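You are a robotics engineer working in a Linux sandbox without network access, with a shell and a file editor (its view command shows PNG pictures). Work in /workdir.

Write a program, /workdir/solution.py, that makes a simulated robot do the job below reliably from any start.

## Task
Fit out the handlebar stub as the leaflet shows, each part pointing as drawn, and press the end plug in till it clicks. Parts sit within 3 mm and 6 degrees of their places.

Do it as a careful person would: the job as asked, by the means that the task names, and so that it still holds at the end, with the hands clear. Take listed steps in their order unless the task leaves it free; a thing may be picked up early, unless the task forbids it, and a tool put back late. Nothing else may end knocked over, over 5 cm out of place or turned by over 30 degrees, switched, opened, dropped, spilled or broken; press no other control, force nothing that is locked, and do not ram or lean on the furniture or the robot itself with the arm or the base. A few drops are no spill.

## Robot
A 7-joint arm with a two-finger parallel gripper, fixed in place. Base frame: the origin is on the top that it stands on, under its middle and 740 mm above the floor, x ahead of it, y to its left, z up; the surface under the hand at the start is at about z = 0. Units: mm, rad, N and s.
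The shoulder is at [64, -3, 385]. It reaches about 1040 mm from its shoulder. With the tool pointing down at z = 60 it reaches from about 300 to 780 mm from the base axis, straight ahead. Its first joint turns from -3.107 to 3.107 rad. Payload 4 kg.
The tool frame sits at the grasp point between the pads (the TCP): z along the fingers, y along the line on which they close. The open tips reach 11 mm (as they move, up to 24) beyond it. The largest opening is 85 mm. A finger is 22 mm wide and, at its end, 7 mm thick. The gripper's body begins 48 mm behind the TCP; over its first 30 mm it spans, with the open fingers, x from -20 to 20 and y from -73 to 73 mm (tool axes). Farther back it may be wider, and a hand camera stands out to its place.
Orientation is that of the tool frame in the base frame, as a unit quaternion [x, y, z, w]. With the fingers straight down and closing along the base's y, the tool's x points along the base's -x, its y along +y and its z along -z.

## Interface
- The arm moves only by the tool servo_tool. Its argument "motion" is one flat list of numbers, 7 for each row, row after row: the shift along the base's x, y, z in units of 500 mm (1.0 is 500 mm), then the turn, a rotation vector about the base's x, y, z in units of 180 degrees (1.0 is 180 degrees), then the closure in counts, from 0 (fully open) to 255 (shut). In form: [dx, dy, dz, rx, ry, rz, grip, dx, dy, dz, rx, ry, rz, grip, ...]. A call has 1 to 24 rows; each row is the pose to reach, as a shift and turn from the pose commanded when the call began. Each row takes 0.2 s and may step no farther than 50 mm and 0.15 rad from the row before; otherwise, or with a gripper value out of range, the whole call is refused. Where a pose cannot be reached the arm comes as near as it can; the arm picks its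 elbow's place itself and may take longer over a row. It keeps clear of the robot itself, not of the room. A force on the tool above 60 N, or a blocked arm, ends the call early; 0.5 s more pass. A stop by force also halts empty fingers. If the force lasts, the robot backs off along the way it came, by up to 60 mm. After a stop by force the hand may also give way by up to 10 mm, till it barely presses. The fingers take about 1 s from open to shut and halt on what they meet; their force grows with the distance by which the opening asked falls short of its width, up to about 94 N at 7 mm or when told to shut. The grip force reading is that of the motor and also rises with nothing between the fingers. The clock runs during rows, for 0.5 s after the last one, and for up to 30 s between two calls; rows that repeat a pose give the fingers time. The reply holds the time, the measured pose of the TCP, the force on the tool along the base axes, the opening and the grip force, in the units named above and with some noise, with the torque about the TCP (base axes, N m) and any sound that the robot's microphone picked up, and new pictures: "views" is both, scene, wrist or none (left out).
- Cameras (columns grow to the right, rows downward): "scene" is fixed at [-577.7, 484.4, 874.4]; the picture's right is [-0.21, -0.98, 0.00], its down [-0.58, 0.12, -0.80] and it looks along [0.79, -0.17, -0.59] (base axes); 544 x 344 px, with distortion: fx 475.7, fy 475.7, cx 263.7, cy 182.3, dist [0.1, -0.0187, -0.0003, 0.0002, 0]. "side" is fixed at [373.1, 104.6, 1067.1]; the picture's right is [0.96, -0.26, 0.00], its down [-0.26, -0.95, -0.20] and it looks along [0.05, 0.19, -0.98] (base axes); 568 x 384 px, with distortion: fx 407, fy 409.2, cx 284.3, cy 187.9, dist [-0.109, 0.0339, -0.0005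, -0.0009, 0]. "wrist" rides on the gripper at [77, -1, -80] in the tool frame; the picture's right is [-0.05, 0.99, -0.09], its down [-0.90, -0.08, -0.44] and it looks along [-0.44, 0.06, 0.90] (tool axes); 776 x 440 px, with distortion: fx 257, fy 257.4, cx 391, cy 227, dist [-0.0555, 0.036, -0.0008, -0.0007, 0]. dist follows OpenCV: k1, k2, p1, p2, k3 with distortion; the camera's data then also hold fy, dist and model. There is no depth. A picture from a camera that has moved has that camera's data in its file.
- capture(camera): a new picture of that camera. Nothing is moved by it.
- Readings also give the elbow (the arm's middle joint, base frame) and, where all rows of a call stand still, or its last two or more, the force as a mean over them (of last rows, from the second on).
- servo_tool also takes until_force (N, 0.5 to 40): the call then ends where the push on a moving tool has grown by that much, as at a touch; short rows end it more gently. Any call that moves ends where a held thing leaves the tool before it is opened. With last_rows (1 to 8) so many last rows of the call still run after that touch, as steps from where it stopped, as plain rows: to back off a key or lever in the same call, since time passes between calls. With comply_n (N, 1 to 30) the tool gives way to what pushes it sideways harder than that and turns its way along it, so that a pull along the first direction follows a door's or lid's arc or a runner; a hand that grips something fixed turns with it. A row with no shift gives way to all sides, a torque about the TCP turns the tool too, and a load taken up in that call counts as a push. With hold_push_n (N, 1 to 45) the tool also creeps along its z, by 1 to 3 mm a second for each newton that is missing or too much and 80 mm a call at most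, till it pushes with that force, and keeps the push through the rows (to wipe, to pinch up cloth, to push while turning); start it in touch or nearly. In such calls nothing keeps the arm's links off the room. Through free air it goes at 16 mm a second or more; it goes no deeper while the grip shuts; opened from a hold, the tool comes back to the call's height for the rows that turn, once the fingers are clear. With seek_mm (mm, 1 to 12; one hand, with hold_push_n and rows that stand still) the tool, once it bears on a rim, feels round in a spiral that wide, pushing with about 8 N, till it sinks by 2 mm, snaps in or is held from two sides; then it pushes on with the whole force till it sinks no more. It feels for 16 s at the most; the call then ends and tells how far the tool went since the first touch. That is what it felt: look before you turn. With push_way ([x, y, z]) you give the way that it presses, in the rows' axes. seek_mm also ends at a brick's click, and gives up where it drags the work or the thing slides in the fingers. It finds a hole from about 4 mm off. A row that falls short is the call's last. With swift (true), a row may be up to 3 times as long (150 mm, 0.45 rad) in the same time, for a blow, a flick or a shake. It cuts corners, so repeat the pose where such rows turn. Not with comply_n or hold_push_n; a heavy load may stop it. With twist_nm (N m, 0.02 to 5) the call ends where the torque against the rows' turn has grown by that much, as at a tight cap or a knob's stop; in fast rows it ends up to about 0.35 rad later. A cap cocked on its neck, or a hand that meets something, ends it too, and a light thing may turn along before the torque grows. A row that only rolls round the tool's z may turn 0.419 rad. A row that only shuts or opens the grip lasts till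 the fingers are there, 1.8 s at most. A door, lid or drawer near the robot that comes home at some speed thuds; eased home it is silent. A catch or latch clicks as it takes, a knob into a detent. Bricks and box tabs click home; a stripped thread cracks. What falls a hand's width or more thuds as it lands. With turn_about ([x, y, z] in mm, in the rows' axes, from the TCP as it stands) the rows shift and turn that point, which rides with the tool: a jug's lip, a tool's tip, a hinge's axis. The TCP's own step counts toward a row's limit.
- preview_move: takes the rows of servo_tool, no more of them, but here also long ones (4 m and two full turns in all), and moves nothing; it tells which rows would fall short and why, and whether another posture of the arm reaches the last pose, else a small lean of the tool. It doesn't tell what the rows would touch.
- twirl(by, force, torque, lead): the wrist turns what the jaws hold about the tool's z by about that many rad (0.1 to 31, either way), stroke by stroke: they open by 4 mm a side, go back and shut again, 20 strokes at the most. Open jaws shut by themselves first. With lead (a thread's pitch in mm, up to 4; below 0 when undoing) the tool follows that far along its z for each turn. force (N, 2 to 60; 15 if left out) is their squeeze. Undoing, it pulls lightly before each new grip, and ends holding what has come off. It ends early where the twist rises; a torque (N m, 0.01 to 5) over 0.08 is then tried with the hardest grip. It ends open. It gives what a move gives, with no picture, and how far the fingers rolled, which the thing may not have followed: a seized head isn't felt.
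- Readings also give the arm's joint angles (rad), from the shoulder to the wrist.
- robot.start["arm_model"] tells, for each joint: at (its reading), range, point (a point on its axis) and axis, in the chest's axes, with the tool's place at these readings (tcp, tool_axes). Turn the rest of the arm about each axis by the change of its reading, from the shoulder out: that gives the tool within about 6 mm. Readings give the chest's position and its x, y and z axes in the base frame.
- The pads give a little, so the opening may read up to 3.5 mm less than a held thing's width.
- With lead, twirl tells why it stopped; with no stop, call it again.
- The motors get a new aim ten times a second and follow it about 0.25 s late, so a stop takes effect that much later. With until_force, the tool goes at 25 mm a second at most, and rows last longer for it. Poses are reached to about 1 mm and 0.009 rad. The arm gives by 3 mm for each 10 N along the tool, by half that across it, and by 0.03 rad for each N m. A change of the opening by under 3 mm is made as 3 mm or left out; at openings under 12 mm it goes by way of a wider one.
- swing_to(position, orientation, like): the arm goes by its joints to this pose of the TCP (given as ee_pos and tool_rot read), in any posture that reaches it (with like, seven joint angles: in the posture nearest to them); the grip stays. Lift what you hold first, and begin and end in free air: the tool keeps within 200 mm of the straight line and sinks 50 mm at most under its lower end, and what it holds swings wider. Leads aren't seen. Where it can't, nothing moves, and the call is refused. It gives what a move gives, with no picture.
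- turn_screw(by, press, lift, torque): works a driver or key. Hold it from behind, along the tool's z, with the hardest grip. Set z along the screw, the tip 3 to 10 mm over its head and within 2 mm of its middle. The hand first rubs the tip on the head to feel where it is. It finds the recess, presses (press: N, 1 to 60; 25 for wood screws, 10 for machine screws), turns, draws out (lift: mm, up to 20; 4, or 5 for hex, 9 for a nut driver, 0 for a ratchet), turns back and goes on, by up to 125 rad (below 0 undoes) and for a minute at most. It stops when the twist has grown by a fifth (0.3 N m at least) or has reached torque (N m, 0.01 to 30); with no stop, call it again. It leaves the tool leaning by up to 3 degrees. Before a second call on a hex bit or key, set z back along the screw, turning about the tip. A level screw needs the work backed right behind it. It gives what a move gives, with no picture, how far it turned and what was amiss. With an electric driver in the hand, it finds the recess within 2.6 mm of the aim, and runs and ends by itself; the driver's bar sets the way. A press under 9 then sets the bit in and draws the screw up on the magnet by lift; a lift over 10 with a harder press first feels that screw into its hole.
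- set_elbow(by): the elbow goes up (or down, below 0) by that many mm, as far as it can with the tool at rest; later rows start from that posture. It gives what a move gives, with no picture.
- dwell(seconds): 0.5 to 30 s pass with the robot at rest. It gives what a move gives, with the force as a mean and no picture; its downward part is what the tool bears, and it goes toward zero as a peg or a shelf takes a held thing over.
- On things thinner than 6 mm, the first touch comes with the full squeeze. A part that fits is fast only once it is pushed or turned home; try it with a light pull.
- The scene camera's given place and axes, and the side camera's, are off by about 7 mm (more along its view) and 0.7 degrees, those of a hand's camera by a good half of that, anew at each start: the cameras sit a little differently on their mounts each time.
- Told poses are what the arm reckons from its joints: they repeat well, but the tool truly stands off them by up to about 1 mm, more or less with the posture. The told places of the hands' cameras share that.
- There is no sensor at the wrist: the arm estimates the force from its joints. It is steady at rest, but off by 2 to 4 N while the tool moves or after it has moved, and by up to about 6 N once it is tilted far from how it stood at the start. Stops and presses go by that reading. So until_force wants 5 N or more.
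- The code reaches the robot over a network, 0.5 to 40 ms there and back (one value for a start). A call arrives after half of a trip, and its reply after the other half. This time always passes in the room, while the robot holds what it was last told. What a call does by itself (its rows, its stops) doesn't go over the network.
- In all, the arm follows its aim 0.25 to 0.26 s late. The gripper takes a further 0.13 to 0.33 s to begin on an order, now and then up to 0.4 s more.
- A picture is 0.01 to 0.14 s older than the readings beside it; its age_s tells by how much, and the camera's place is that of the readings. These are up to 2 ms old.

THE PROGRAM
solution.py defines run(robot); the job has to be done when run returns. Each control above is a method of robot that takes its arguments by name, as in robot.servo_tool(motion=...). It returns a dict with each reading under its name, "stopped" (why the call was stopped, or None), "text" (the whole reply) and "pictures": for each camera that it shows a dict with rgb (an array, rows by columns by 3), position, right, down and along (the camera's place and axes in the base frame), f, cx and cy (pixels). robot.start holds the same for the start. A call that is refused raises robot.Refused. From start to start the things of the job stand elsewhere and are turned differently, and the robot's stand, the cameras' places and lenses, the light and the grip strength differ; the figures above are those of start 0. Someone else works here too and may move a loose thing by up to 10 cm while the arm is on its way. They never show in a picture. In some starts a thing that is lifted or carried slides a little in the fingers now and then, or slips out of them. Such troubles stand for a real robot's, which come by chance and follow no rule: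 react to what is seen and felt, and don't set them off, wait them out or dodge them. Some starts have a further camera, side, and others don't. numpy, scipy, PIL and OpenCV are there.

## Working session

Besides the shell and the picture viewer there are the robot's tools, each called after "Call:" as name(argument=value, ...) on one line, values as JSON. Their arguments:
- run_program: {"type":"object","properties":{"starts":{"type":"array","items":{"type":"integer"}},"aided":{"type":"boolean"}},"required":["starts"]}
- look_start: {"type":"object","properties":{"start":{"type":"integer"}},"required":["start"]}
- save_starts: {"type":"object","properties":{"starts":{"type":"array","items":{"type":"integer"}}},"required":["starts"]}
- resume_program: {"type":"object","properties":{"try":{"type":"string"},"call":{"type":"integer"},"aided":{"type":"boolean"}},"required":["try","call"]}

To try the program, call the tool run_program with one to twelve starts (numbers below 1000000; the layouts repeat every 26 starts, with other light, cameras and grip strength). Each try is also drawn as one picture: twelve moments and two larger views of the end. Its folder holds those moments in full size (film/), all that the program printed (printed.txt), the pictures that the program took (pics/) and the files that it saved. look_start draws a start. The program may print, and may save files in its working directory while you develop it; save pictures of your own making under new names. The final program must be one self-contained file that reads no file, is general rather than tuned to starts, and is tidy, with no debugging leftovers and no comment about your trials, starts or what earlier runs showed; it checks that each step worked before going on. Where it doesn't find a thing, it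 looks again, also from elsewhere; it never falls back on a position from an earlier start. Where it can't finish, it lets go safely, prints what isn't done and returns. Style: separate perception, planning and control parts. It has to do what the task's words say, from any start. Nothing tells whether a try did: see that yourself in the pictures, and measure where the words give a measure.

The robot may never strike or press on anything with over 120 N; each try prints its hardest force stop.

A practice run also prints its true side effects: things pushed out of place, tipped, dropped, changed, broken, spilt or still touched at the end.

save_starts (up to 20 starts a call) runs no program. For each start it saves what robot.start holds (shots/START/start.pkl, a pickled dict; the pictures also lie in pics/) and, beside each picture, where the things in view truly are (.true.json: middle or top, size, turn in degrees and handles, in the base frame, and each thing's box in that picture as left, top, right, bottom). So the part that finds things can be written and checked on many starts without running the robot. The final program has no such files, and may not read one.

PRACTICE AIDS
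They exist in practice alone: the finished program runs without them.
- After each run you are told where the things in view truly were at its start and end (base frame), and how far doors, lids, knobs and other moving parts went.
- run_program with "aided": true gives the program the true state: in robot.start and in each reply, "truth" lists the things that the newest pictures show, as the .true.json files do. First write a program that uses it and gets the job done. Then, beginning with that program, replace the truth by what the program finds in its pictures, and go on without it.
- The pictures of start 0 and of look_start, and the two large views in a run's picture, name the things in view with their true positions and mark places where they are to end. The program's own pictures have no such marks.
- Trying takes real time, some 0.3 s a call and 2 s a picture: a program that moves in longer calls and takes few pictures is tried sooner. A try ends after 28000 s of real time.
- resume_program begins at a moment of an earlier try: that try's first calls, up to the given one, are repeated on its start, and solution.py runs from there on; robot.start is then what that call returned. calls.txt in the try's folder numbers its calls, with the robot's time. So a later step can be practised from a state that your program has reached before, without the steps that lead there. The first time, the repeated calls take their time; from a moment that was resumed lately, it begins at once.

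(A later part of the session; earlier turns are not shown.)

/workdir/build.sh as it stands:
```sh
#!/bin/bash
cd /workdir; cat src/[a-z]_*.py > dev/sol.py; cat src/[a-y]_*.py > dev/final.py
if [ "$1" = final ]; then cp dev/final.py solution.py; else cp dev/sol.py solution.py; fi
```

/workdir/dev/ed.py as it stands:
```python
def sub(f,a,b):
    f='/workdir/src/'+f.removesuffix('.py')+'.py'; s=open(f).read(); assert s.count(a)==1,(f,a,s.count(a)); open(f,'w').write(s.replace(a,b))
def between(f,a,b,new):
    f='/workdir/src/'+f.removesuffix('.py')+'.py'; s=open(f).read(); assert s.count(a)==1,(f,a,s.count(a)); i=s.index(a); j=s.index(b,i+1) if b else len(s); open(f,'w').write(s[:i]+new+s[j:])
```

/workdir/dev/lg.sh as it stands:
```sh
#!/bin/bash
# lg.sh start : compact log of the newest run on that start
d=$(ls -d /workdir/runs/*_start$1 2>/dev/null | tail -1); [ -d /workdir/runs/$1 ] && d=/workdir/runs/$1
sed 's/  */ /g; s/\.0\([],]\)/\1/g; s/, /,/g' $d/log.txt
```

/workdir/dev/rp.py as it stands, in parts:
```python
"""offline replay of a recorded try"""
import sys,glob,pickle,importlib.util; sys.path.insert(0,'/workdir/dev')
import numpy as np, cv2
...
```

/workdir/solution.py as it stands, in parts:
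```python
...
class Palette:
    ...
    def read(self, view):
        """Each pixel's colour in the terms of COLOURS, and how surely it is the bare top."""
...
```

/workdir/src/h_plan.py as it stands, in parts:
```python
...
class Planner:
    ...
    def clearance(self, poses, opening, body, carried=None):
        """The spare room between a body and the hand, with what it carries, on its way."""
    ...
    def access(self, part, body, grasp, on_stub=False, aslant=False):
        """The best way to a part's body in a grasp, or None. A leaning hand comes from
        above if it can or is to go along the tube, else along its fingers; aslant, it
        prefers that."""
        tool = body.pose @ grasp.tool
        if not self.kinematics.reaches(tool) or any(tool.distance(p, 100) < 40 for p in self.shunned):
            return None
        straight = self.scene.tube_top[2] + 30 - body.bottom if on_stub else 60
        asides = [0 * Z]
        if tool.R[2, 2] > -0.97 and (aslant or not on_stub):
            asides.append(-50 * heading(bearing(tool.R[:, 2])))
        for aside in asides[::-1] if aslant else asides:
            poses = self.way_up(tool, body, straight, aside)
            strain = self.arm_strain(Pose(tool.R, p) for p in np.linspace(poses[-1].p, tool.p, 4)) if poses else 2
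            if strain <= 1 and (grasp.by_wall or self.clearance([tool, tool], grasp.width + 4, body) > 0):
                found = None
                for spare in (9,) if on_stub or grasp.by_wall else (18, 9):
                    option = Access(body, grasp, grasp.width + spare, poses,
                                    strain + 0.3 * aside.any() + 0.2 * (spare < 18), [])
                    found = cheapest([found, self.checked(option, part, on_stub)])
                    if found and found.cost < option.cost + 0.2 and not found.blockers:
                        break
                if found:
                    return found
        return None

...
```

```bash
cd /workdir && sed -n 310,368p src/h_plan.py && cat src/m_control.py && cat src/z_debug.py
```

```text
    def way_up(self, tool, body, straight, aside):
        """Poses from the tool's up to the swing level, or None if some are out of reach."""
        poses = [tool] + ([tool.shifted(aside + 50 * Z)] if aside.any() else [])
        rise = self.swing_level - min(body.bottom, tool.p[2] - 22)
        high = tool.shifted(aside + rise * Z)
        if not self.kinematics.reaches(high):
            poses.append(tool.shifted(aside + straight * Z))
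        poses.append(self.kinematics.drawn_in(high))
        return poses if all(map(self.kinematics.reaches, poses)) else None

    def arm_strain(self, poses, joints=None):
        """The most strain on the way through the poses; over 1 if the forearm nears the stub."""
        strain = 0
        for pose in poses:
            joints = self.kinematics.posture(pose, joints)
            forearm = Rod("white", *self.kinematics.forward(joints)[1][[3, 5]], 75)
            strain = max(strain, self.kinematics.strain(joints),
                         2 * (forearm.distance(self.scene.tube_top) < 0))
        return strain

    def over_relief(self, poses, opening):
        """Whether the hand stays above the top and what isn't modelled on it."""
        for shape, distance in self.hand.pieces(round(opening)):
            if poses[0](shape.corners)[:, 2].min() < self.scene.level + distance - 0.5:
                return False
            for pose in poses:
                points = pose(shape.skin(10))
                if (points[:, 2] < self.heights[self.scene.relief.index(points)]).any():
                    return False
        return True

    def clearance(self, poses, opening, body, carried=None):
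        """The spare room between a body and the hand, with what it carries, on its way."""
        shifts = np.vstack([np.linspace(a.p, b.p, 2 + int(np.linalg.norm(b.p - a.p) / 7))
                            for a, b in zip(poses, poses[1:])]) - poses[0].p
        pieces = [(Body(shape, poses[0]), d) for shape, d in self.hand.pieces(round(opening))]
        room = 20.0
        for piece, distance in pieces + ([(carried, None)] if carried else []):
            corners = piece.corners
            low, high = corners.min(0) + shifts.min(0) - 25, corners.max(0) + shifts.max(0) + 25
            points = body.skin[np.all((body.skin > low) & (body.skin < high), 1)]
            if len(points):
                if piece is carried:
                    distance = min(0, piece.shape.gap(piece.own(points)) - 4)
                passing = shifts[shifts[:, 2] <= points[:, 2].max() - low[2]]
                swept = piece.own((points - passing[:, None]).reshape(-1, 3))
                room = min(room, piece.shape.gap(swept) * piece.scale - distance)
        return room

    def access(self, part, body, grasp, on_stub=False, aslant=False):
        """The best way to a part's body in a grasp, or None. A leaning hand comes from
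        above if it can or is to go along the tube, else along its fingers; aslant, it
        prefers that."""
        tool = body.pose @ grasp.tool
        if not self.kinematics.reaches(tool) or any(tool.distance(p, 100) < 40 for p in self.shunned):
            return None
        straight = self.scene.tube_top[2] + 30 - body.bottom if on_stub else 60
        asides = [0 * Z]


# =============================================================================
# Control
# =============================================================================

SHUT = 1.5


class Setback(Exception):
    """A step didn't work; it may be tried again."""


class Hindered(Setback):
    """The arm didn't get where it was sent."""


class Impasse(Setback):
    """A setback that a further try seldom mends."""


class Arm:
    """Moves the arm and the fingers, and takes the pictures."""

    def __init__(self, robot):
        self.robot, self.reading = robot, robot.start
        self.kinematics, self.mount = Kinematics(robot.start), Mount()
        self.aim, self.asked_opening = self.pose, OPENINGS[-1]
        self.gripping, self.heard = False, ""

    @property
    def pose(self):
        return Pose(Rotation.from_quat(self.reading["tool_rot"]).as_matrix(),
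                    self.reading["ee_pos"])

    @property
    def joints(self):
        return np.array(self.reading["joint angles"])

    @property
    def height(self):
        return self.reading["ee_pos"][2]

    @property
    def opening(self):
        return self.reading["grip_width"]

    @property
    def held_width(self):
        """The opening with what the pads give under a light squeeze."""
        return self.opening - 0.8 + self.reading["grip_force"] / 10

    @property
    def load(self):
        return self.reading["wrist_force"][2]

    @property
    def clicked(self):
        return "snap" in self.heard or "click" in self.heard

    def call(self, control, aim, **arguments):
        """Runs a control that ends at the aim. Tells whether it got there."""
        try:
            self.reading = getattr(self.robot, control)(**arguments)
        except self.robot.Refused as refusal:
            raise Hindered(f"a move was refused ({refusal})") from None
        self.heard += str(self.reading.get("heard", ""))
        arrived = not self.reading["stopped"] and self.pose.distance(aim, 60) < 3
        self.aim = aim if arrived else self.pose
        if self.gripping and (self.reading["grip_force"] < 0.4 or self.opening < SHUT):
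            self.gripping = False
            raise Setback("it slipped out of the fingers")
        return arrived

    def servo(self, rows, views="none", **options):
        closure = round(np.interp(self.asked_opening, OPENINGS, COUNTS))
        motion = [[*shift / 500, *spin / np.pi, closure] for shift, spin in map(self.aim.gap, rows)]
        return self.call("servo_tool", rows[-1], motion=np.ravel(motion).tolist(), views=views,
                         **options)

    def trace(self, poses, step, **options):
        """Goes through the poses in straight lines. Tells whether nothing stopped it."""
        rows = []
        for a, b in zip([self.aim, *poses], poses):
            count = int(a.distance(b, 250) / step) + 1
            rows += [a.toward(b, (i + 1) / count) for i in range(count)]
        return all(self.servo(rows[i:i + 24], **options) for i in range(0, len(rows), 24))

    def reach(self, poses, step):
        """Goes through the poses, and makes up for ending short. Tells whether it got there."""
        return self.trace(poses, step) or not self.reading["stopped"] and self.trace(poses[-1:], 10)

    def move(self, poses, step=25):
        if not self.reach(poses, step):
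            raise Hindered("the arm didn't reach a pose")

    def feel(self, poses, force=10, step=4):
        """Goes slowly through the poses. Tells whether it ended early at a touch."""
        for _ in range(5):
            if self.trace(poses, step, until_force=force):
                return False
            before, poses = self.pose, poses[-1:]
            if self.trace(poses, step, until_force=force):
                return False
            if self.pose.distance(before, 0) < 3:
                break
        return True

    def swing(self, tool):
        for pose, joints in self.kinematics.legs(self.joints, tool):
            try:
                self.call("swing_to", pose, position=pose.p.tolist(), like=joints.tolist(),
                          orientation=Rotation.from_matrix(pose.R).as_quat().tolist())
            except Hindered:
                self.trace([pose], 20)
            if self.reading["stopped"] or self.pose.distance(pose, 60) > 12:
                raise Hindered("a swing didn't reach its end")

    def spread(self, opening):
        self.gripping, self.asked_opening = False, opening
        if not self.servo([self.aim] * 3):
            self.servo([self.aim] * 3)

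    def grip(self, width, squeezes, force=0):
        """Squeezes a thing by one amount after the other till it is held with the force.
        Tells whether it is held at all."""
        for squeeze in squeezes:
            if not self.gripping or self.reading["grip_force"] < force:
                self.spread(width - squeeze)
                self.gripping = self.reading["grip_force"] > 1.1 and SHUT < self.opening < width + 4
        return self.gripping

    def wring(self, centre, depth):
        """Sinks by a depth while turning to and fro round the vertical through a centre."""
        sways = 7.5 * DEG * np.array([1, 2, 1, 0, -1, -2, -1, 0])
        self.servo([self.aim.turned(turn(Z * sway), centre).shifted(-depth * i / len(sways) * Z)
                    for i, sway in enumerate(sways, 1)])

    def press(self, force, rows, **options):
        """Pushes straight down with the force, from where the tool stands."""
        self.servo([self.aim] * rows, hold_push_n=force, push_way=[0, 0, -1], **options)
        self.aim = self.pose

    def look(self):
        self.servo([self.aim], views="wrist")
        return View(self.reading["pictures"]["wrist"], self.mount,
                    hand_in_sight(self.pose, self.opening))


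# ---- dev only ----
import pickle as _pk, time as _tm, traceback as _tb
_LOG=[]; _REC=[]
_LIVE=[]
def _log(*a):
    _LOG.append(' '.join(str(x) for x in a))
    if _LIVE: _LIVE[0].write(_LOG[-1]+'\n'); _LIVE[0].flush()
def _r(x,n=1): return np.round(np.asarray(x,float),n).tolist()
class _Proxy:
    def __init__(s,robot):
        s._r=robot; s.Refused=robot.Refused; s.start=robot.start; _REC.append(('start',{},s._strip(robot.start))); s.n=0
    def _strip(s,r):
        r=dict(r); r['pictures']={k:dict(p,rgb=cv2.imencode('.png',np.ascontiguousarray(p['rgb']),[cv2.IMWRITE_PNG_COMPRESSION,1])[1]) for k,p in r.get('pictures',{}).items()}; return r
    def __getattr__(s,name):
        def f(**k):
            try: r=getattr(s._r,name)(**k)
            except s.Refused as e: _REC.append((name,k,str(e))); _log('      REFUSED',name,e); raise
            s.n+=1
            _REC.append((name,k,s._strip(r)))
            o={a:b for a,b in k.items() if a not in('motion','views','position','orientation','like','push_way')}
            m=k.get('motion'); st=r['stopped']
            _log(f"      #{s.n} {r['time_s']:.0f}s {name[:5]}",(f"{len(m)//7}r {_r(np.array(m[-7:-4])*500)}" if m else ''),*o.values(),'->',_r(r['ee_pos']),'F',_r(r['wrist_force'],0),'w',r['grip_width'],r['grip_force'],'PIC' if r.get('pictures') else '',r.get('heard',''),('touch' if 'as much as was asked' in st else st) if st else '','SHORT' if 'reach' in r['text'] else '',r.get('the tool went since the first touch',''))
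            return r
        return f
def _wrap(cls,name,before=None,after=None):
    g=getattr(cls,name)
    def f(self,*a,**k):
        c=before(self,*a,**k) if before else None
        t=_tm.process_time(); r=g(self,*a,**k)
        if after: after(self,r,c,_tm.process_time()-t,*a,**k)
        return r
    setattr(cls,name,f)
def _b(b): return None if b is None else f"{_r(b.pose.p)} yaw {bearing(b.pose.R[:,0])/DEG:.1f} up {_r(b.pose.R[2],2)}"
def _acc(a):
    g=a.grasp; f=g.family; R=a.poses[0].R
    d=((f[0].centre,)+f[1:]) if f and isinstance(f[0],Pinch) else f"{_r(g.tool((0,0,14)),0)} w{g.width:.0f} lean {np.arccos(min(1,-R[2,2]))/DEG*np.sign(-R[2,0]):.0f}"
    return f"[{d} open {a.opening:.0f} n{len(a.poses)} c{a.cost:.2f} at {_r(a.body.pose.p,0)} tilt {np.arccos(np.clip(a.body.axis[2],-1,1))/DEG:.0f}]"
def _err(part,b):
    T=[t for t in next((r[2]['truth'] for r in _REC[::-1] if not isinstance(r[2],str) and r[2].get('truth')),[]) if t['name'].endswith(part.kind.name)]
    if not T or b is None: return ''
    c=(b.corners.min(0)+b.corners.max(0))/2; t=min(T,key=lambda t:np.linalg.norm(t['centre']-c))
    return f" | err {_r(c-t['centre'])} yaw {0 if part.kind.round else wrap(bearing(b.pose.R[:,0])-t['yaw']*DEG)/DEG:.1f} tilt {np.arccos(np.clip(b.axis[2],-1,1))/DEG:.0f}/{t.get('tilt')}"
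def _sh(self,r,b0,t,part,views,play,frame=None,**k):
    known=self.bodies(part); b=part.body; d,s=b0.pose.gap(b.pose); R=frame.R if frame else np.eye(3)
    _log('    follow',{PUSHED:"pushed",STANDING:'top',LYING:'lying',IN_HAND:'hand',BY_WALL:'hand',ON_STUB:'stub'}[play],part.kind.name,'' if r else 'LOST','d',_r(d@R),'rot',_r(s@R/DEG),f'sup {support(b0,views,known):.2f}>{support(b,views,known):.2f}',
         f"off {b.pose.p[2]-self.seat(part).pose.p[2]:.1f} {self.yaw_on_stub(b)/DEG:.1f} merit {self.search_for(part,views,False).merit(b):.2f}" if play is ON_STUB else '',_err(part,b))
def _mv(s,r,c,t,p): _log('PLAN',*((r.part.kind.name,{'MOUNT':'stub','STRAIGHTEN':'stub'}.get(r.purpose.name,r.purpose.name),_acc(r.picking),_acc(r.placing)) if r else ['NONE']),f'{t:.1f}s')
_wrap(Scene,'follow',lambda s,p,*a,**k:p.body,_sh)
_wrap(Scene,'tube_offset',None,lambda s,r,c,t,*a:_log('    tube',_r(r,2)))
_wrap(Scene,'forget',lambda s,p:_log('    forget',p.kind.name))
_wrap(Scene,'locate',None,lambda s,r,c,t,p,v,*a:_log('    locate',p.kind.name,_b(r),r and round(s.search_for(p,v).merit(r),2),f'{t:.1f}s',_err(p,r)))
_wrap(Scene,'locate_on_stub',None,lambda s,r,c,t,p,v,*a:_log('    locate on stub',p.kind.name,_b(r),f'{t:.1f}s',_err(p,r)))
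_wrap(Scene,'__init__',None,lambda s,r,c,t,st,v:_log('scene',_b(s.stub),round(s.stub.scale,3),'top',_r(s.tube_top[2]),'mount',_r(v[0].mount.error[:3]),f'{t:.0f}s'))
_wrap(Planner,'next_move',None,_mv)
_wrap(Planner,'straightening',lambda s,p:_log('STRAIGHTEN',p.kind.name),_mv)
_wrap(Job,'line_up',None,lambda s,r,c,t,*a:_log('    rim',_r(r),'end',_r(s.way.poses[0].p)))
_wrap(Planner,'low_route',None,lambda s,r,c,t,*a:_log('    route',r and (len(r),[round(p.p[2]) for p in r[::max(1,len(r)//8)]+r[-1:]]),f'{t:.1f}s'))
_wrap(Job,'set_down',lambda s,w:_log('    set_down',w and _acc(w)))
_print=print
def print(*a): _log('!!',*a)
_run=run
def run(robot):
    import resource
    _LIVE.append(open('log.txt','w'))
    try: _run(_Proxy(robot))
    except Exception: print(_tb.format_exc()[-900:])
    finally: _log('MB',resource.getrusage(0).ru_maxrss//1000,'cpu',round(_tm.process_time())); _pk.dump(_REC,open('rec.pkl','wb'))
```

```bash
cd /workdir && cat src/f_scene.py && cat src/b_models.py
```

```text
# =============================================================================
# Perception: the scene
# =============================================================================

ALL_DIRECTIONS = [np.sqrt(1 - z * z) * heading(2.4 * i) + z * Z
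                  for i, z in enumerate(np.linspace(-0.97, 0.97, 36))]


def find_stub(views, near):
    """The stub as the hand's camera shows it round a place, or None."""
    calibrate_on_fingers(views)
    found = []
    for foot in [near, *spot_stub_feet(views)[:4]]:
        if np.linalg.norm(foot - near) < 350 and any(v.shows(foot[None])[0] for v in views):
            search = Search(STUB, 1.0, views, Palette(views, foot))
            for guess in search.guesses([foot], 0, [np.eye(3)], 2):
                stub = refine(guess, views, (10, 10, 5, 0, 0, 0.2), (5, 3, 2, 1.5))
                found.append((search.merit(stub), stub))
    merit, stub = max(found, key=lambda result: result[0], default=(0, None))
    return stub if merit > 0.25 else None


@dataclass(eq=False)
class Part:
    """One of the leaflet's parts. It has no body while its place isn't known. Tried
    are the grasps in which it has been let go in order to stand it up. Misfits count
    the failures that call for another kind of grasp. It was missed at the places where
    the hand has gone for it in vain."""

    kind: Kind
    body: Body = None
    tried: tuple = ()
    misfits: int = 0
    missed_at: tuple = ()

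    @property
    def upright(self):
        return self.kind.stands(self.body.pose)


@dataclass(frozen=True)
class Play:
    """How far a part may be off along and round three axes, as a rule and after a jolt,
    and the blurs with which it is fitted as a rule."""

    usual: tuple
    jolt: tuple
    blurs: tuple = (3, 2, 1.2, 0.8)


STANDING = Play((1.5, 1.5, 0.3, 0, 0, 2 * DEG), (10, 10, 0, 0, 0, 0.2))
LYING = Play((1.5, 1.5, 0.4, DEG, DEG, 2 * DEG), (10, 10, 0, 0, 0, 0.2))
IN_HAND = Play((0.1,) * 3 + (0.1 * DEG,) * 3, (7, 0, 7, 0.15, 0.15, 0.15), (1.2, 0.8))
PUSHED = replace(IN_HAND, jolt=(0, 0, 7, 0.05, 0.15, 0))
BY_WALL = Play((1.5, 0.5, 1.5) + (1.5 * DEG,) * 3, IN_HAND.jolt)
ON_STUB = Play((0.2, 0.2, 0.15, 0.3 * DEG, 0.3 * DEG, 6 * DEG), (0, 0, 12, 0, 0, 0.25),
               (3, 3, 2, 2, 1.2, 0.8))


class Scene:
    """The stub, the parts and the room round them. The stack holds the fitted parts."""

    def __init__(self, stub, views):
        calibrate_on_fingers(views)
        self.palette = Palette(views, stub.pose.p)
        search = Search(STUB, 1.0, views[::2], self.palette)
        guesses = search.guesses([stub.middle], 0, [np.eye(3)], 1)
        self.stub, = calibrate(guesses or [stub], views, (5, 3, 2, 1.5, 1))
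        self.relief = Relief(self.stub.pose.p)
        self.parts, self.stack = [Part(kind) for kind in LEAFLET_ORDER], []
        self.lost_at, self.clutter = [], np.zeros_like(self.relief.nearby)
        self.find_missing(views)
        found = [p for p in self.loose if p.body.axis[2] > 0.999]
        self.stub, *bodies = calibrate([self.stub] + [p.body for p in found], views, (1.5, 1, 0.7))
        for part, body in zip(found, bodies):
            part.body = body

    @property
    def level(self):
        return self.stub.pose.p[2]

    @property
    def tube_top(self):
        return self.stub.point(TUBE_TOP * Z)

    @property
    def missing(self):
        return [part for part in self.parts if part.body is None]

    @property
    def loose(self):
        return [part for part in self.parts if part.body and part not in self.stack]

    @property
    def due(self):
        """The parts that may go on next."""
        return [part for part in self.parts
                if part not in self.stack and part.kind is LEAFLET_ORDER[len(self.stack)]]

    def bodies(self, but=None):
        return [self.stub] + [p.body for p in self.parts if p.body and p is not but]

    def seat(self, part):
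        """The part's body as the leaflet draws it."""
        step = (self.stack.index(part) if part in self.stack
                else LEAFLET_ORDER.index(part.kind, len(self.stack)))
        below = sum(kind.height for kind in LEAFLET_ORDER[:step])
        height = TUBE_TOP if part.kind is PLUG else COLLAR_TOP + below
        return Body(part.kind.shape, Pose(self.stub.pose.R, self.stub.point(height * Z)),
                    self.stub.scale)

    def overhung_by(self, part):
        """The loose parts that the hand could hardly get at once this one is fitted."""
        outline = self.seat(part).skin
        return [other for other in self.loose if other.kind is not part.kind
                and np.hypot(*(outline - other.body.middle).T[:2]).min() < 30]

    def off_tube(self, body):
        """How far the tube's end is from the line of a part's bore."""
        return np.hypot(*body.pose.local(self.tube_top)[:2])

    def on_tube(self, part):
        return self.off_tube(part.body) < 6 and part.body.bottom < self.tube_top[2] - part.kind.lead

    def yaw_on_stub(self, body):
        return bearing(body.pose.R[:, 0] @ self.stub.pose.R)

    def is_down(self, part):
        """Whether a fitted part rests on the one below. A plug need only stand straight."""
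        if part.kind is PLUG:
            return part.kind.tilt(part.body.axis) < 10 * DEG
        return part.body.pose.p[2] < self.seat(part).pose.p[2] + 4

    def sits_well(self, part):
        askew = not part.kind.round and abs(self.yaw_on_stub(part.body)) > part.kind.slack * DEG
        return self.is_down(part) and not askew

    def search_for(self, part, views, alone=True):
        return Search(part.kind.shape, self.stub.scale, views, self.palette, self.bodies(part), alone)

    def sight(self, part, body, views):
        """How many times over the views show a body of the part."""
        return sum(view.shows(body.skin, self.bodies(part)).mean() for view in views)

    def locate(self, part, views):
        """The part's body on the top, or None. It is looked for upright, then fallen, then
        leaning on something; the less likely a pose is, the more merit it has to show."""
        search, allowed = self.search_for(part, views), self.relief.top & ~self.clutter
        seeds, best, score = search.seeds(self.relief.places + 8 * Z, allowed, 6), None, 0
        for ups, count, leeway, doubt, enough in (
                ([Z], 1 if part.kind.round else 4, (5, 5, 0, 0, 0, 0.2), 0, 1),
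                (part.kind.fallen, 7, (5, 5, 0.3, 0.05, 0.05, 0.2), 0.05, 0.42),
                (ALL_DIRECTIONS, 16, (5, 5, 2, 0.2, 0.2, 0.2), 0.09, 0.33)):
            rests = [turn_onto(unit(up), Z) for up in ups]
            for guess in search.guesses(seeds[:1 + 24 // len(ups)], self.level, rests, count, 3):
                body = refine(guess, views, leeway, (4, 2.5, 1.5, 1), search.known)
                misses = sum(np.linalg.norm(body.middle - place) < 25 for place in part.missed_at)
                merit = search.merit(body) - doubt - 0.06 * misses
                if (merit > score and allowed[self.relief.index(body.middle)]
                        and self.sight(part, body, views) > 1.4):
                    best, score = body, merit
            if score > enough:
                return best
        return None

    def locate_on_stub(self, part, views):
        """The body of the part that went on last, or None. It may be at any height and
        turn, or hang cocked on the tube's end."""
        search, seat = self.search_for(part, views, alone=False), self.seat(part)
        turns = [seat.pose.R @ turn(Z * yaw) for yaw in ([0] if part.kind.round else ALL_YAWS)]
        level = [Pose(rotation, seat.pose.p + rise * Z) for rotation in turns
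                 for rise in np.arange(0, self.tube_top[2] - seat.bottom + 1, 8)]
        on_end = Pose(p=(seat.pose.p[2] - seat.bottom) * Z)
        cocked = [Pose(turn(heading(side) * tilt * DEG) @ rotation, self.tube_top - 4 * Z) @ on_end
                  for rotation in turns for side in ALL_YAWS[::2] for tilt in (12, 28, 44)]
        bodies = []
        for poses, leeway in ((level, (0.2, 0.2, 1, 0.005, 0.005, 0.2)), (cocked, (1, 1, 1, 0.1, 0.1, 0.2))):
            bodies += [refine(guess, views, leeway, (4, 2.5, 1.5, 1), search.known, guess.pose)
                       for guess in sorted(map(seat.at, poses), key=search.colour_share)[-4:]]
        return search.best(bodies, 0.33)

    def find_missing(self, views):
        """Looks for the parts that are missing, and for those that seem to have moved."""
        for view in views:
            self.relief.carve(view, self.palette)
        moved = [part for part in self.loose if self.sight(part, part.body, views) > 1.5
                 and support(part.body, views, self.bodies(part)) < 0.35]
        plainest_last = BAR_END, RING, GRIP, SHIFTER, BELL, PLUG, LEVER
        for part in sorted(self.missing + moved, key=lambda p: plainest_last.index(p.kind)):
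            part.body = self.locate(part, views) or part.body
        if not self.missing:
            self.clutter = np.isfinite(self.relief.heights(self.bodies()))

    def forget(self, part):
        self.lost_at.append(np.append(part.body.middle[:2], self.level))
        part.body = None

    def watch(self, view):
        """Forgets the loose parts in whose place the view shows the bare top."""
        for part in self.loose:
            inside, others = part.body.point(part.kind.shape.filling[::7]), self.bodies(part)
            seen = view.shows(inside, others)
            bare = sample(self.palette.read(view)[1], view.project(inside[seen]))
            if seen.mean() > 0.5 and bare.mean() > 0.6 and support(part.body, [view], others) < 0.3:
                self.forget(part)

    def follow(self, part, views, play, frame=None, earlier=()):
        """Fits a part anew, also to the earlier views unless it has had a jolt since.
        Tells whether the views bear it out, as far as they show it."""
        others = self.bodies(part)
        frame = frame or Pose(p=part.body.pose.p if part in self.stack else part.body.middle)
        if self.sight(part, part.body, views) < 0.25:
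            return True
        body = refine(part.body, [*earlier, *views], play.usual, play.blurs, others, frame)
        nudges = [0 * np.array(play.jolt)] + [sign * n for n in np.diag(play.jolt) if n.any() for sign in (-1, 1)]
        starts = [frame @ Pose(turn(n[3:]), n[:3]) @ frame.inverse() @ part.body.pose for n in nudges]
        bodies = [body] + [refine(body.at(start), views, np.maximum(np.divide(play.jolt, 4.5), play.usual),
                                  (8, 5, 3, 2, 1.2, 0.8), others, frame) for start in starts]
        supports = [support(b, views, others) - 0.15 * (b is not body) for b in bodies]
        if max(supports) < 0.27:
            return False
        body = bodies[np.argmax(supports)]
        unspun = Pose(turn_onto(part.body.axis, body.axis) @ part.body.pose.R, body.pose.p)
        part.body = body.at(unspun) if part.kind.round else body
        return True

    def check_stack(self, views):
        """Fits the parts on the stub anew. Forgets the last one if it isn't there."""
        last = self.stack[-1]
        for part in self.stack[:-1]:
            if not part.kind.round:
                self.follow(part, views, ON_STUB)
        self.follow(last, views, ON_STUB)
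        body = (self.search_for(last, views, alone=False).best([last.body], 0.25)
                or self.locate_on_stub(last, views))
        if body:
            last.body = body
        else:
            self.forget(self.stack.pop())

    def tube_offset(self, view):
        """How far the tube's end seems to stand off its place from the arm's posture."""
        end = replace(self.stub, shape=TUBE_END)
        seen = refine(end, [view], (0.3, 0.3, 0.12, 0, 0, 0), (2.5, 1.5, 1), self.bodies()[1:])
        return seen.pose.p - end.pose.p


# =============================================================================
# Models of the parts, the stub and the hand
# =============================================================================

BORE = 11.45
TUBE_RADIUS = 11.1
TUBE_TOP = 206.5
COLLAR_TOP = 22.0

# Logarithms of red over green and blue over green against white paper, and of the
# brightness against the top: the usual values, then their spreads.
COLOURS = {
    "teal": ((-0.15, 0.0, -0.3), (0.07, 0.08, 0.35)),
    "steel": ((0.02, 0.0, 0.0), (0.07, 0.1, 0.6)),
    "grey": ((-0.01, 0.02, -0.27), (0.05, 0.08, 0.3)),
    "white": ((-0.01, -0.01, 0.35), (0.05, 0.07, 0.25)),
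    "black": ((0.06, -0.04, -1.3), (0.12, 0.18, 0.45)),
    "yellow": ((0.13, -0.85, 0.12), (0.1, 0.3, 0.3)),
    "brass": ((0.26, -0.75, -0.3), (0.13, 0.3, 0.45)),
    "orange": ((0.52, -0.6, -0.1), (0.18, 0.35, 0.4)),
    "blue": ((-0.25, 0.68, -0.2), (0.25, 0.26, 0.5)),
}


def sleeve(colour, radius, height):
    """A bored round body, as its chamfered edges show it."""
    return Rod(colour, (0, 0, 0.4), (0, 0, height - 0.4), radius, BORE)


def mark(height, *corners):
    return [(x, y, height) for x, y in corners]


STUB = Shape(
    Box("teal", (-44.8, 44.8), (-34.8, 34.8), (0.3, 7.5)),
    Rod("teal", (0, 0, 7.5), (0, 0, COLLAR_TOP - 0.5), 17),
    Rod("steel", (0, 0, COLLAR_TOP), (0, 0, 186), TUBE_RADIUS, rims=(0,)),
    Rod("steel", (0, 0, 185), (0, 0, TUBE_TOP), TUBE_RADIUS, 8.9, rims=(1,)),
    marks=[mark(8, (21.6, -5.1), (31, -5.1), (31, -12.3), (44.5, 0), (31, 12.3),
                (31, 5.1), (21.6, 5.1))])
TUBE_END = Shape(Rod("steel", (0, 0, 170), (0, 0, TUBE_TOP), TUBE_RADIUS, 8.9, rims=(1,)))


@dataclass(frozen=True)
class Pinch:
    """A place for the pads on an upright part. Their lowest corner goes a depth below
    the centre. Yaws are the sides on which the hand's camera may be, and lean is the
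    best lean toward that side (degrees). Spots tell where on the pads the centre may
    lie, from -1 at one edge to 1 at the other."""

    centre: tuple
    width: float
    depth: float
    yaws: tuple = tuple(range(0, 360, 15))
    lean: float = 0
    cost: float = 0.0
    spots: tuple = (0,)


def awkward_pinch(width, height):
    """On the bored body from any side, if only with the edges of the pads."""
    return Pinch((0, 0, height / 2), width, height / 2 - 1.5, tuple(range(0, 360, 10)),
                 cost=2.5, spots=(0, -0.8, 0.8))


@dataclass(frozen=True, eq=False)
class Kind:
    """A kind of part. Its frame has z along the bore and, once it is fitted as the
    leaflet draws it, x along the arrow on the stub's foot. A round one is the same at
    any turn about z, a reversible one when turned over about x. Fallen lists the
    directions that may point up when it lies on another face. Spans are the centres,
    directions and widths of the pinches that then suit it best. Slack is the angle
    (degrees) by which it may seem to point wrong before it is set straight. Slides are
    the heights over its seat at which it may be let go, with their costs. Lead is how
    far it has to be on the tube to stay there, and push the force that this may take."""

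    name: str
    height: float
    shape: Shape
    pinches: tuple
    fallen: tuple
    spans: tuple = ()
    round: bool = False
    reversible: bool = False
    soft: bool = False
    slack: float = 3
    slides: tuple = ((0, 0), (5, 0.6), (12, 1.2), (25, 2))
    lead: float = 3.5
    push: float = 9

    def tilt(self, up):
        """How far from upright it is with this direction up."""
        return np.arccos(np.clip(abs(up[2]) if self.reversible else up[2], -1, 1))

    def stands(self, pose):
        return self.tilt(pose.R[2]) < 4 * DEG

    def reversal(self, scale):
        return Pose(turn(X * np.pi), self.height * scale * Z)


BLADE = [(50.1, 0, 14.5), (45.2, 0, 35.4), (46.1, 0, 60.1), (53.1, 0, 90.6), (60.1, 0, 102.6)]

SHIFTER = Kind(
    "gear shifter", 14,
    Shape(sleeve("grey", 15.6, 14),
          Box("grey", (-48.6, -14.6), (-15.1, 15.1), (0.8, 13.5)),
          Box("yellow", (-71.4, -48.6), (-11.7, -5.2), (2.9, 13.1)),
          marks=[mark(14, (-44.4, -6.1), (-22, -6.1), (-22, 6.1), (-44.4, 6.1))]),
    pinches=(Pinch((-34, 0, 7), 31, 5.5, (180,)), Pinch((-30, 0, 7), 31, 5.5, (0,)),
             Pinch((0, 0, 7), 31.2, 5.5, (-15, 0, 15), cost=0.5), awkward_pinch(31.2, 14),
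             Pinch((-42, 0, 7), 31, 5.5, (180,), cost=0.8, spots=(0, -0.6, 0.6)),
             Pinch((-16.5, 0, 7), 64.4, 5.5, (90, 270), cost=1.5, spots=(-0.7, 0.7))),
    fallen=(-Z, Y, -Y))
LEVER = Kind(
    "brake lever", 16,
    Shape(sleeve("steel", 15.7, 16),
          Box("steel", (-22.7, -15), (-5.6, 5.6), (2.4, 13.4)),
          Box("steel", (15, 58), (-6.4, 6.4), (0.8, 15.2)),
          *[Rod("black", a, b, 5, rims=()) for a, b in zip(BLADE[:3], BLADE[1:4])],
          Rod("black", BLADE[3], BLADE[4], 5, rims=(1,))),
    pinches=(Pinch((53, 0, 90), 10, 12, (180,), lean=-10),
             Pinch((53, 0, 90), 10, 12, (0,), cost=0.8), awkward_pinch(31.4, 16)),
    fallen=((-0.16, 1, 0), (-0.16, -1, 0), (-1, 0, 0.07)))
BELL = Kind(
    "bell", 12,
    Shape(sleeve("black", 15, 12),
          Box("black", (-5.8, 5.8), (-22.1, -14), (0.6, 4)),
          Box("black", (-5.8, 5.8), (-22.1, -19), (4, 25.4)),
          Rod("brass", (0, -22.1, 21.4), (0, -27.8, 21.4), 17.6, rims=(0,)),
          Dome("brass", (0, -27.3, 21.4), (0, -40.8, 21.4), 17.6)),
    pinches=(Pinch((0, 0, 6), 30, 4.5, (75, 105, 45, 135)),
             Pinch((0, 0, 6), 30, 4.5, (90, 60, 120), cost=0.2),
             Pinch((0, -25, 21.4), 35.2, 10, (90, 270), cost=0.8), awkward_pinch(30, 12)),
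    fallen=(Y, (0, 0.41, 0.91), (0, -0.59, -0.81), (1, -0.1, 0.1), (-1, -0.1, 0.1)),
    spans=(((0, -12.9, 15.5), Y, 56),))
RING = Kind(
    "lock ring", 10, Shape(sleeve("orange", 16, 10)),
    pinches=(Pinch((0, 0, 5), 32, 3.5),), fallen=(X,), round=True, reversible=True,
    slides=((0, 0), (15, 0.4), (30, 0.75), (45, 1.1)))
GRIP = Kind(
    "rubber grip", 96, Shape(sleeve("black", 15.5, 96)),
    pinches=(Pinch((0, 0, 82), 31, 13),), fallen=(X,), round=True, reversible=True, soft=True,
    slides=((0, 0), (5, 0.1), (15, 0.4), (30, 1), (44, 1.1), (48, 1.4)))
BAR_END = Kind(
    "bar end", 24,
    Shape(sleeve("blue", 16.5, 24),
          Box("blue", (-23, -15.5), (-5.7, 5.7), (6.2, 17.8)),
          Rod("blue", (13, 0, 12), (114.1, 0, 12), 11.1, rims=(1,))),
    pinches=(Pinch((0, 0, 12), 33, 9, (165, 195)),
             Pinch((0, 0, 12), 33, 9, (-15, 15), cost=0.3),
             Pinch((40, 0, 12), 22.2, 9, (0, 180), cost=0.6),
             Pinch((80, 0, 12), 22.2, 9, (0, 180), cost=3.5), awkward_pinch(33, 24)),
    fallen=((-0.05, 1, 0),), spans=(((0, 13.5, 12), Z, 24), ((0, -13.5, 12), Z, 24)),
    reversible=True, slack=2.2)
PLUG = Kind(
    "end plug", 9,
    Shape(Rod("white", (0, 0, 0.3), (0, 0, 7.8), 14),
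          Rod("white", (0, 0, -14), (0, 0, 0.3), 8.3, rims=(0,))),
    pinches=(Pinch((0, 0, 4), 28, 5),), fallen=(-Z, (0.93, 0, 0.37), X), round=True,
    slides=((4, 0),), lead=5, push=18)

LEAFLET_ORDER = (SHIFTER, LEVER, BELL, RING, GRIP, RING, BAR_END, PLUG)

MAST = np.array([-70, 115])
ROBOT_STAND = Body(Shape(Box("black", (-130, 135), (-145, 230), (0, 115)),
                         Rod("black", (*MAST, 100), (*MAST, 700), 90),
                         Rod("white", (60, 0, 100), (60, 0, 440), 75)), Pose())

OPENINGS, COUNTS = (0, 13.1, 31.9, 52.1, 69.5, 85.2), (255, 215, 160, 100, 50, 0)
PAD_WIDTH, PAD_LENGTH = 22, 37.5
PAD_MIDDLE = Pose(p=14 * Z)
OPEN_PAD_EDGES = np.vstack([
    line_samples(*np.multiply(line, (1, side, 1)), pitch) for side in (-1, 1) for *line, pitch in [
        ((-11, 42.6, -22), (-11, 42.6, 6), 1), ((-6, 42.6, 11), (6, 42.6, 11), 1),
        ((9.6, 44, 9.6), (9.6, 48.5, 9.6), 0.3), ((11, 44, -26.5), (11, 49, -26.5), 0.5),
        ((9, 42.6, -26.5), (-9, 42.6, -26.5), 2)]])


def finger_reach(opening):
    """How far the finger tips stand beyond the TCP: they swing on links."""
    return 24 - 57.15 + np.sqrt(57.15 ** 2 - (opening / 2 - 6.2) ** 2)


def link(a, b, width, thickness):
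    """A bar of a finger's linkage between two (y, z) places of the tool frame."""
    a, b = np.array([0, *a]), np.array([0, *b])
    slant = turn(X * np.arctan2(a[1] - b[1], b[2] - a[2]))
    return Box("black", (-width / 2, width / 2), (-thickness / 2, thickness / 2),
               (-4, np.linalg.norm(b - a) + 4), Pose(slant, a))


def finger_solids(opening):
    tip, y = finger_reach(opening), opening / 2
    knee = np.interp(opening, (13, 85), (56, 63)), np.interp(opening, (13, 85), (-63, -84))
    solids = []
    for side in (-1, 1):
        solids += [
            Box("black", (-11, 11), (side * y, side * (y + 7)), (tip - PAD_LENGTH, tip)),
            Box("black", (-7.5, 7.5), (side * (y + 6), side * (y + 13)), (tip - 42, tip - 4.5)),
            link((side * (y + 7.5), tip - 45), (side * (y + 24), tip - 48), 27, 13),
            link((side * (y + 7), tip - 45), (side * 12.7, -76), 37, 12),
            link((side * (y + 25), tip - 48), (side * knee[0], knee[1]), 39, 12),
            link((side * 30, -84), (side * knee[0], knee[1]), 20, 20)]
    return solids


PALM = (Box("black", (-16, 16), (-24, 24), (-70, -48)),
        Box("black", (-18, 18), (-42, 42), (-100, -66)),
        Rod("black", (0, 0, -97), (0, 0, -250), 39))


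def hand_in_sight(tool, opening):
    """What the hand's camera sees of the hand."""
    return Body(Shape(*finger_solids(opening), *PALM), tool)


class Hand:
    """The gripper with its camera, whose pose is given, in the tool frame."""

    def __init__(self, camera):
        self.wrist = Shape(*PALM,
                           Rod("white", (0, 0, -245), (0, 0, -350), 52),
                           Box("black", (-55, -33), (-18, 18), (-116, -79)),
                           Box("white", (30, 77), (-47, 47), (-162, -136)),
                           Box("black", (-13, 13), (-13, 13), (-27, -1), camera),
                           Rod("black", (35, 0, -117), camera((0, 0, -18)), 7))

    @lru_cache(64)
    def pieces(self, opening):
        """Pads, links and wrist, each with the distance that it keeps from things."""
        fingers = finger_solids(opening)
        pads = fingers[0], fingers[len(fingers) // 2]
        return ((Shape(*pads), 1), (Shape(*[s for s in fingers if s not in pads]), 3),
                (self.wrist, 6))
```

```bash
cd /workdir && python - <<'E'
import sys; sys.path.insert(0,'/workdir/dev')
from ed import *
sub('h_plan.py','self.clearance([tool, tool], grasp.width + 4, body) > 0):','self.clearance([tool, tool], grasp.width + 4, body) > -0.5):')
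E
./build.sh && python -c "import ast;ast.parse(open('solution.py').read())" && grep -n "grasp.width + 4" solution.py; cat dev/sm.py | head -60
```

```text
1746:            if strain <= 1 and (grasp.by_wall or self.clearance([tool, tool], grasp.width + 4, body) > -0.5):
"""sm.py run... : one-paragraph summary per try"""
import sys,re,glob,os
for r in sys.argv[1:]:
  for d in (sorted(glob.glob(f'/workdir/runs/*_start{r}'))[-1:] if r.isdigit() else sorted(glob.glob(f'/workdir/runs/{r}*'),key=lambda d:int(d.split('start')[1]))):
    out=[]; last={}
    for l in open(d+'/log.txt'):
        l=l.strip()
        if l.startswith('PLAN'):
            m=re.match(r'PLAN (?:\w+ )?(\w+) (stub|SHIFT|DRAG) \[(?:\(\(.*?\), (-?\d+))?',l); out.append((m[1]+{'SHIFT':'>','DRAG':' DRAG ','stub':':'}[m[2]]+(m[3] or 'tip')) if m else 'NOPLAN')
        elif l.startswith('!!'): out.append('!'+' '.join(l[3:].split(': ')[-1].split()[:3]).replace('it ',''))
        elif l.startswith('MB'): out.append(l)
        elif l.startswith('STRAI'): out.append('STRAIGHTEN')
        elif 'REFUSED' in l: out.append('REF')
        elif l.startswith('locate') and 'None' in l: out.append('none')
        elif l.startswith('#'):
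            for k in('thud','snap'):
                if k in l: out.append(k)
            if re.search(r'3r \[0.0, 0.0, 0.0\] \d+ 4 ',l.replace('-0.0','0.0')): out.append('seek')
        elif l.startswith('follow stub'):
            m=re.search(r'stub (?:\w+ )?(\w+) +(LOST)? d.*off (\S+) (\S+) merit (\S+)(.*yaw (\S+))?',l); last[m[1]]=f"{m[3]}/{m[4]}"+(f"({m[7]})" if m[7] and m[7]!='0.0' else '')+f"/{m[5]}"+(m[2] or '')
    print(os.path.basename(d),', '.join(out[:60]),'|',' '.join(f'{k} {v}' for k,v in last.items()))
```

Call:
run_program(starts=[32,28,34,35], aided=true)

```text
start 32: the program ran to its end; ended at 936 s after 386 calls; force stops 0; side effects: none; picture: runs/058_start32/film.png
truly, at the start (base frame, mm): gear shifter middle [532.0, 50.0, 1.0], turned 152.0 degrees; brake lever middle [584.0, 221.0, 49.0], turned 125.0 degrees; brass bell middle [705.0, 276.0, 14.0], turned 172.0 degrees; lock ring middle [409.0, 306.0, -1.0], turned 77.0 degrees; rubber grip middle [427.0, 55.0, 44.0], turned -7.0 degrees; lock ring middle [708.0, 29.0, -1.0], turned -52.0 degrees; blue bar end middle [863.0, 153.0, 6.0], turned 51.0 degrees; end plug middle [376.0, 241.0, 6.0], turned 113.0 degrees; brass thumb nut middle [174.0, 209.0, 111.0], turned -6.0 degrees; handlebar leaflet middle [621.0, 478.0, 117.0], turned -6.0 degrees; clamping flange middle [174.0, 209.0, 97.0], turned -6.0 degrees; felt wheel middle [174.0, 209.0, 83.0], turned -6.0 degrees; worn wheel middle [174.0, 209.0, 64.0], turned -6.0 degrees
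truly, at the end (base frame, mm): gear shifter middle [434.0, 192.0, 24.0], turned -6.0 degrees; brake lever middle [485.0, 187.0, 88.0], turned -4.0 degrees; brass bell middle [462.0, 175.0, 70.0], turned -7.0 degrees; lock ring middle [464.0, 189.0, 179.0], turned 117.0 degrees; rubber grip middle [463.0, 189.0, 123.0], turned 176.0 degrees; lock ring middle [463.0, 189.0, 67.0], turned -175.0 degrees; blue bar end middle [512.0, 183.0, 197.0], turned -6.0 degrees; end plug middle [464.0, 189.0, 209.0], turned 77.0 degrees; brass thumb nut middle [174.0, 209.0, 111.0], turned -6.0 degrees; clamping flange middle [174.0, 209.0, 97.0], turned -6.0 degrees; felt wheel middle [174.0, 209.0, 83.0], turned -6.0 degrees; worn wheel middle [174.0, 209.0, 64.0], turned -6.0 degrees; handlebar leaflet middle [621.0, 478.0, 117.0], turned -6.0 degrees

start 28: the program ran to its end; ended at 1027 s after 422 calls; force stops 1, the hardest at 60 N; side effects: none; picture: runs/058_start28/film.png
truly, at the start (base frame, mm): gear shifter middle [580.0, 274.0, -2.0], turned -47.0 degrees; brake lever middle [352.0, 162.0, 46.0], turned 43.0 degrees; brass bell middle [717.0, 334.0, 12.0], turned -171.0 degrees; lock ring middle [670.0, 104.0, -4.0], turned 131.0 degrees; rubber grip middle [336.0, 372.0, 41.0], turned -132.0 degrees; lock ring middle [496.0, 321.0, -4.0], turned -14.0 degrees; blue bar end middle [525.0, 144.0, 3.0], turned 110.0 degrees; end plug middle [246.0, 208.0, 3.0], turned -142.0 degrees; brass thumb nut middle [111.0, 275.0, 107.0], turned 4.0 degrees; handlebar leaflet middle [583.0, 604.0, 134.0], turned -2.0 degrees; clamping flange middle [111.0, 275.0, 93.0], turned 4.0 degrees; felt wheel middle [111.0, 275.0, 79.0], turned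 4.0 degrees; worn wheel middle [111.0, 275.0, 60.0], turned 4.0 degrees
truly, at the end (base frame, mm): gear shifter middle [370.0, 302.0, 21.0], turned 3.0 degrees; brake lever middle [422.0, 305.0, 84.0], turned 3.0 degrees; brass bell middle [401.0, 290.0, 66.0], turned 4.0 degrees; lock ring middle [400.0, 304.0, 64.0], turned 32.0 degrees; rubber grip middle [400.0, 304.0, 119.0], turned 142.0 degrees; lock ring middle [400.0, 304.0, 174.0], turned -12.0 degrees; blue bar end middle [448.0, 307.0, 191.0], turned 4.0 degrees; end plug middle [400.0, 304.0, 204.0], turned -119.0 degrees; brass thumb nut middle [111.0, 275.0, 107.0], turned 4.0 degrees; clamping flange middle [111.0, 275.0, 93.0], turned 4.0 degrees; felt wheel middle [111.0, 275.0, 79.0], turned 4.0 degrees; worn wheel middle [111.0, 275.0, 60.0], turned 4.0 degrees; handlebar leaflet middle [583.0, 604.0, 134.0], turned -2.0 degrees

start 34: the program ran to its end; ended at 1183 s after 464 calls; force stops 0; side effects: none; picture: runs/058_start34/film.png
truly, at the start (base frame, mm): gear shifter middle [571.0, 126.0, 6.0], turned -112.0 degrees; brake lever middle [515.0, 429.0, 53.0], turned 165.0 degrees; brass bell middle [673.0, 349.0, 19.0], turned -68.0 degrees; lock ring middle [409.0, 79.0, 4.0], turned 85.0 degrees; rubber grip middle [394.0, 207.0, 48.0], turned -64.0 degrees; lock ring middle [598.0, 257.0, 4.0], turned 67.0 degrees; blue bar end middle [344.0, 353.0, 11.0], turned -85.0 degrees; end plug middle [697.0, 160.0, 11.0], turned 95.0 degrees; brass thumb nut middle [178.0, 266.0, 102.0], turned -1.0 degrees; clamping flange middle [178.0, 266.0, 90.0], turned -1.0 degrees; felt wheel middle [178.0, 266.0, 78.0], turned -1.0 degrees; worn wheel middle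 [178.0, 266.0, 61.0], turned -1.0 degrees; arbor shaft middle [178.0, 266.0, 58.0], turned -1.0 degrees
truly, at the end (base frame, mm): gear shifter middle [439.0, 271.0, 29.0], turned 0.0 degrees; brake lever middle [489.0, 270.0, 90.0], turned -4.0 degrees; brass bell middle [468.0, 258.0, 73.0], turned -2.0 degrees; lock ring middle [468.0, 271.0, 70.0], turned 39.0 degrees; rubber grip middle [468.0, 271.0, 124.0], turned 70.0 degrees; lock ring middle [468.0, 271.0, 178.0], turned -105.0 degrees; blue bar end middle [515.0, 271.0, 195.0], turned 0.0 degrees; end plug middle [468.0, 271.0, 206.0], turned -40.0 degrees; brass thumb nut middle [178.0, 266.0, 102.0], turned -1.0 degrees; clamping flange middle [178.0, 266.0, 90.0], turned -1.0 degrees; felt wheel middle [178.0, 266.0, 78.0], turned -1.0 degrees; worn wheel middle [178.0, 266.0, 61.0], turned -1.0 degrees; arbor shaft middle [178.0, 266.0, 58.0], turned -1.0 degrees; handlebar leaflet middle [641.0, 576.0, 132.0], turned -3.0 degrees

start 35: the program ran to its end; ended at 1091 s after 458 calls; force stops 0; side effects: none; picture: runs/058_start35/film.png
truly, at the start (base frame, mm): gear shifter middle [670.0, 9.0, -2.0], turned -61.0 degrees; brake lever middle [633.0, 224.0, 40.0], turned 163.0 degrees; brass bell middle [593.0, 85.0, 10.0], turned 94.0 degrees; lock ring middle [805.0, 149.0, -4.0], turned 159.0 degrees; rubber grip middle [436.0, 208.0, 36.0], turned 177.0 degrees; lock ring middle [375.0, 252.0, -4.0], turned -128.0 degrees; blue bar end middle [497.0, 290.0, 3.0], turned 49.0 degrees; end plug middle [377.0, 116.0, 2.0], turned -33.0 degrees; brass thumb nut middle [202.0, 177.0, 100.0], turned -1.0 degrees; handlebar leaflet middle [642.0, 495.0, 124.0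], turned -3.0 degrees; clamping flange middle [202.0, 177.0, 87.0], turned -1.0 degrees; felt wheel middle [202.0, 177.0, 74.0], turned -1.0 degrees; worn wheel middle [202.0, 177.0, 56.0], turned -1.0 degrees
truly, at the end (base frame, mm): gear shifter middle [466.0, 183.0, 19.0], turned 0.0 degrees; brake lever middle [511.0, 183.0, 74.0], turned -1.0 degrees; brass bell middle [492.0, 171.0, 58.0], turned -2.0 degrees; lock ring middle [492.0, 183.0, 56.0], turned 28.0 degrees; rubber grip middle [492.0, 183.0, 105.0], turned -46.0 degrees; lock ring middle [492.0, 183.0, 154.0], turned -114.0 degrees; blue bar end middle [534.0, 183.0, 169.0], turned 0.0 degrees; end plug middle [492.0, 183.0, 179.0], turned 27.0 degrees; brass thumb nut middle [202.0, 177.0, 100.0], turned -1.0 degrees; clamping flange middle [202.0, 177.0, 87.0], turned -1.0 degrees; felt wheel middle [202.0, 177.0, 74.0], turned -1.0 degrees; worn wheel middle [202.0, 177.0, 56.0], turned -1.0 degrees
```

```bash
cd /workdir && python dev/sm.py 058_; for s in 32 28 34 35; do echo == $s; dev/lg.sh $s | grep '!!'; done; dev/lg.sh 28 | grep -n -i "force" | head
```

```text
058_start28 shifter:45, !slid in, shifter:45, !things aren't where, shifter:45, lever:-10, bell:45, ring:45, grip:tip, ring:25, end:0, plug:0, !isn't in, plug:0, snap, !All parts are, MB 498 cpu 131 | shifter -0.0/-0.3(0.7)/0.61 lever 0.1/-0.6(0.4)/0.53 bell 0.2/0.0(0.1)/0.62 ring 0.4/-0.0/0.77 grip 0.0/-0.0/0.77 end 1.4/-0.0/0.65 plug 0.6/0.0/0.81
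058_start32 shifter:25, lever:-10, bell:45, ring:45, grip:tip, STRAIGHTEN, bell:30, ring:0, end:15, plug:0, snap, !All parts are, MB 499 cpu 89 | shifter 0.1/0.6(0.3)/0.47 lever 0.1/1.9(-0.4)/0.50 bell 0.0/-0.7/0.58 ring 0.1/0.0/0.67 grip 0.0/0.0/0.70 end 0.6/0.0(-0.3)/0.66 plug 0.7/-0.0/0.58
058_start34 grip DRAG 0, shifter DRAG 0, shifter:40, lever DRAG 0, lever:-10, !things aren't where, lever:-10, bell:-15, ring:45, grip:tip, ring:0, !things aren't where, ring:0, end:0, plug:0, snap, STRAIGHTEN, NOPLAN, !the brake lever, MB 513 cpu 207 | shifter 0.0/1.3(0.4)/0.58 lever 0.1/-3.0(0.1)/0.57 bell 0.0/-0.6(0.5)/0.61 ring 0.2/-0.0/0.73 grip 0.0/-0.0/0.73 end 0.9/0.5(-0.3)/0.63 plug 0.8/0.0/0.76
058_start35 grip DRAG 0, shifter:25, lever:-10, bell:45, STRAIGHTEN, bell:30, ring:40, grip:tip, !doesn't stay, grip:0, thud, !slipped out, grip:0, ring:0, end:0, plug:0, snap, !All parts are, MB 501 cpu 112 | shifter 0.0/0.8(0.1)/0.61 lever 0.1/-0.3(-0.0)/0.57 bell 0.2/-0.6(0.7)/0.60 ring 0.2/0.0/0.69 grip 0.0/0.0/0.70 end 0.7/1.1(0.3)/0.70 plug 0.4/-0.0/0.81
== 32
!! All parts are fitted and the plug has clicked.
== 28
!! Step 1,gear shifter: it slid in the fingers.
!! Step 1,gear shifter: things aren't where they were.
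!! Step 8,end plug: it isn't in the fingers as it was taken.
!! All parts are fitted and the plug has clicked.
== 34
!! Step 2,brake lever: things aren't where they were.
!! Step 6,lock ring: things aren't where they were.
!! Not done: the brake lever doesn't seem to sit as drawn.
== 35
!! Step 5,rubber grip: it doesn't stay round when it is taken by its wall.
!! Step 5,rubber grip: it slipped out of the fingers.
!! All parts are fitted and the plug has clicked.
570: #409 1001s servo 8r [0,0,0] 45 -> [400.4,304.1,239.7] F [-3,-1,1] w 0.0 80.5 snap stopped in row 5: the force on the tool passed its limit at 60 N (the readings are from after the stop); the commanded pose is now the measured one 
```

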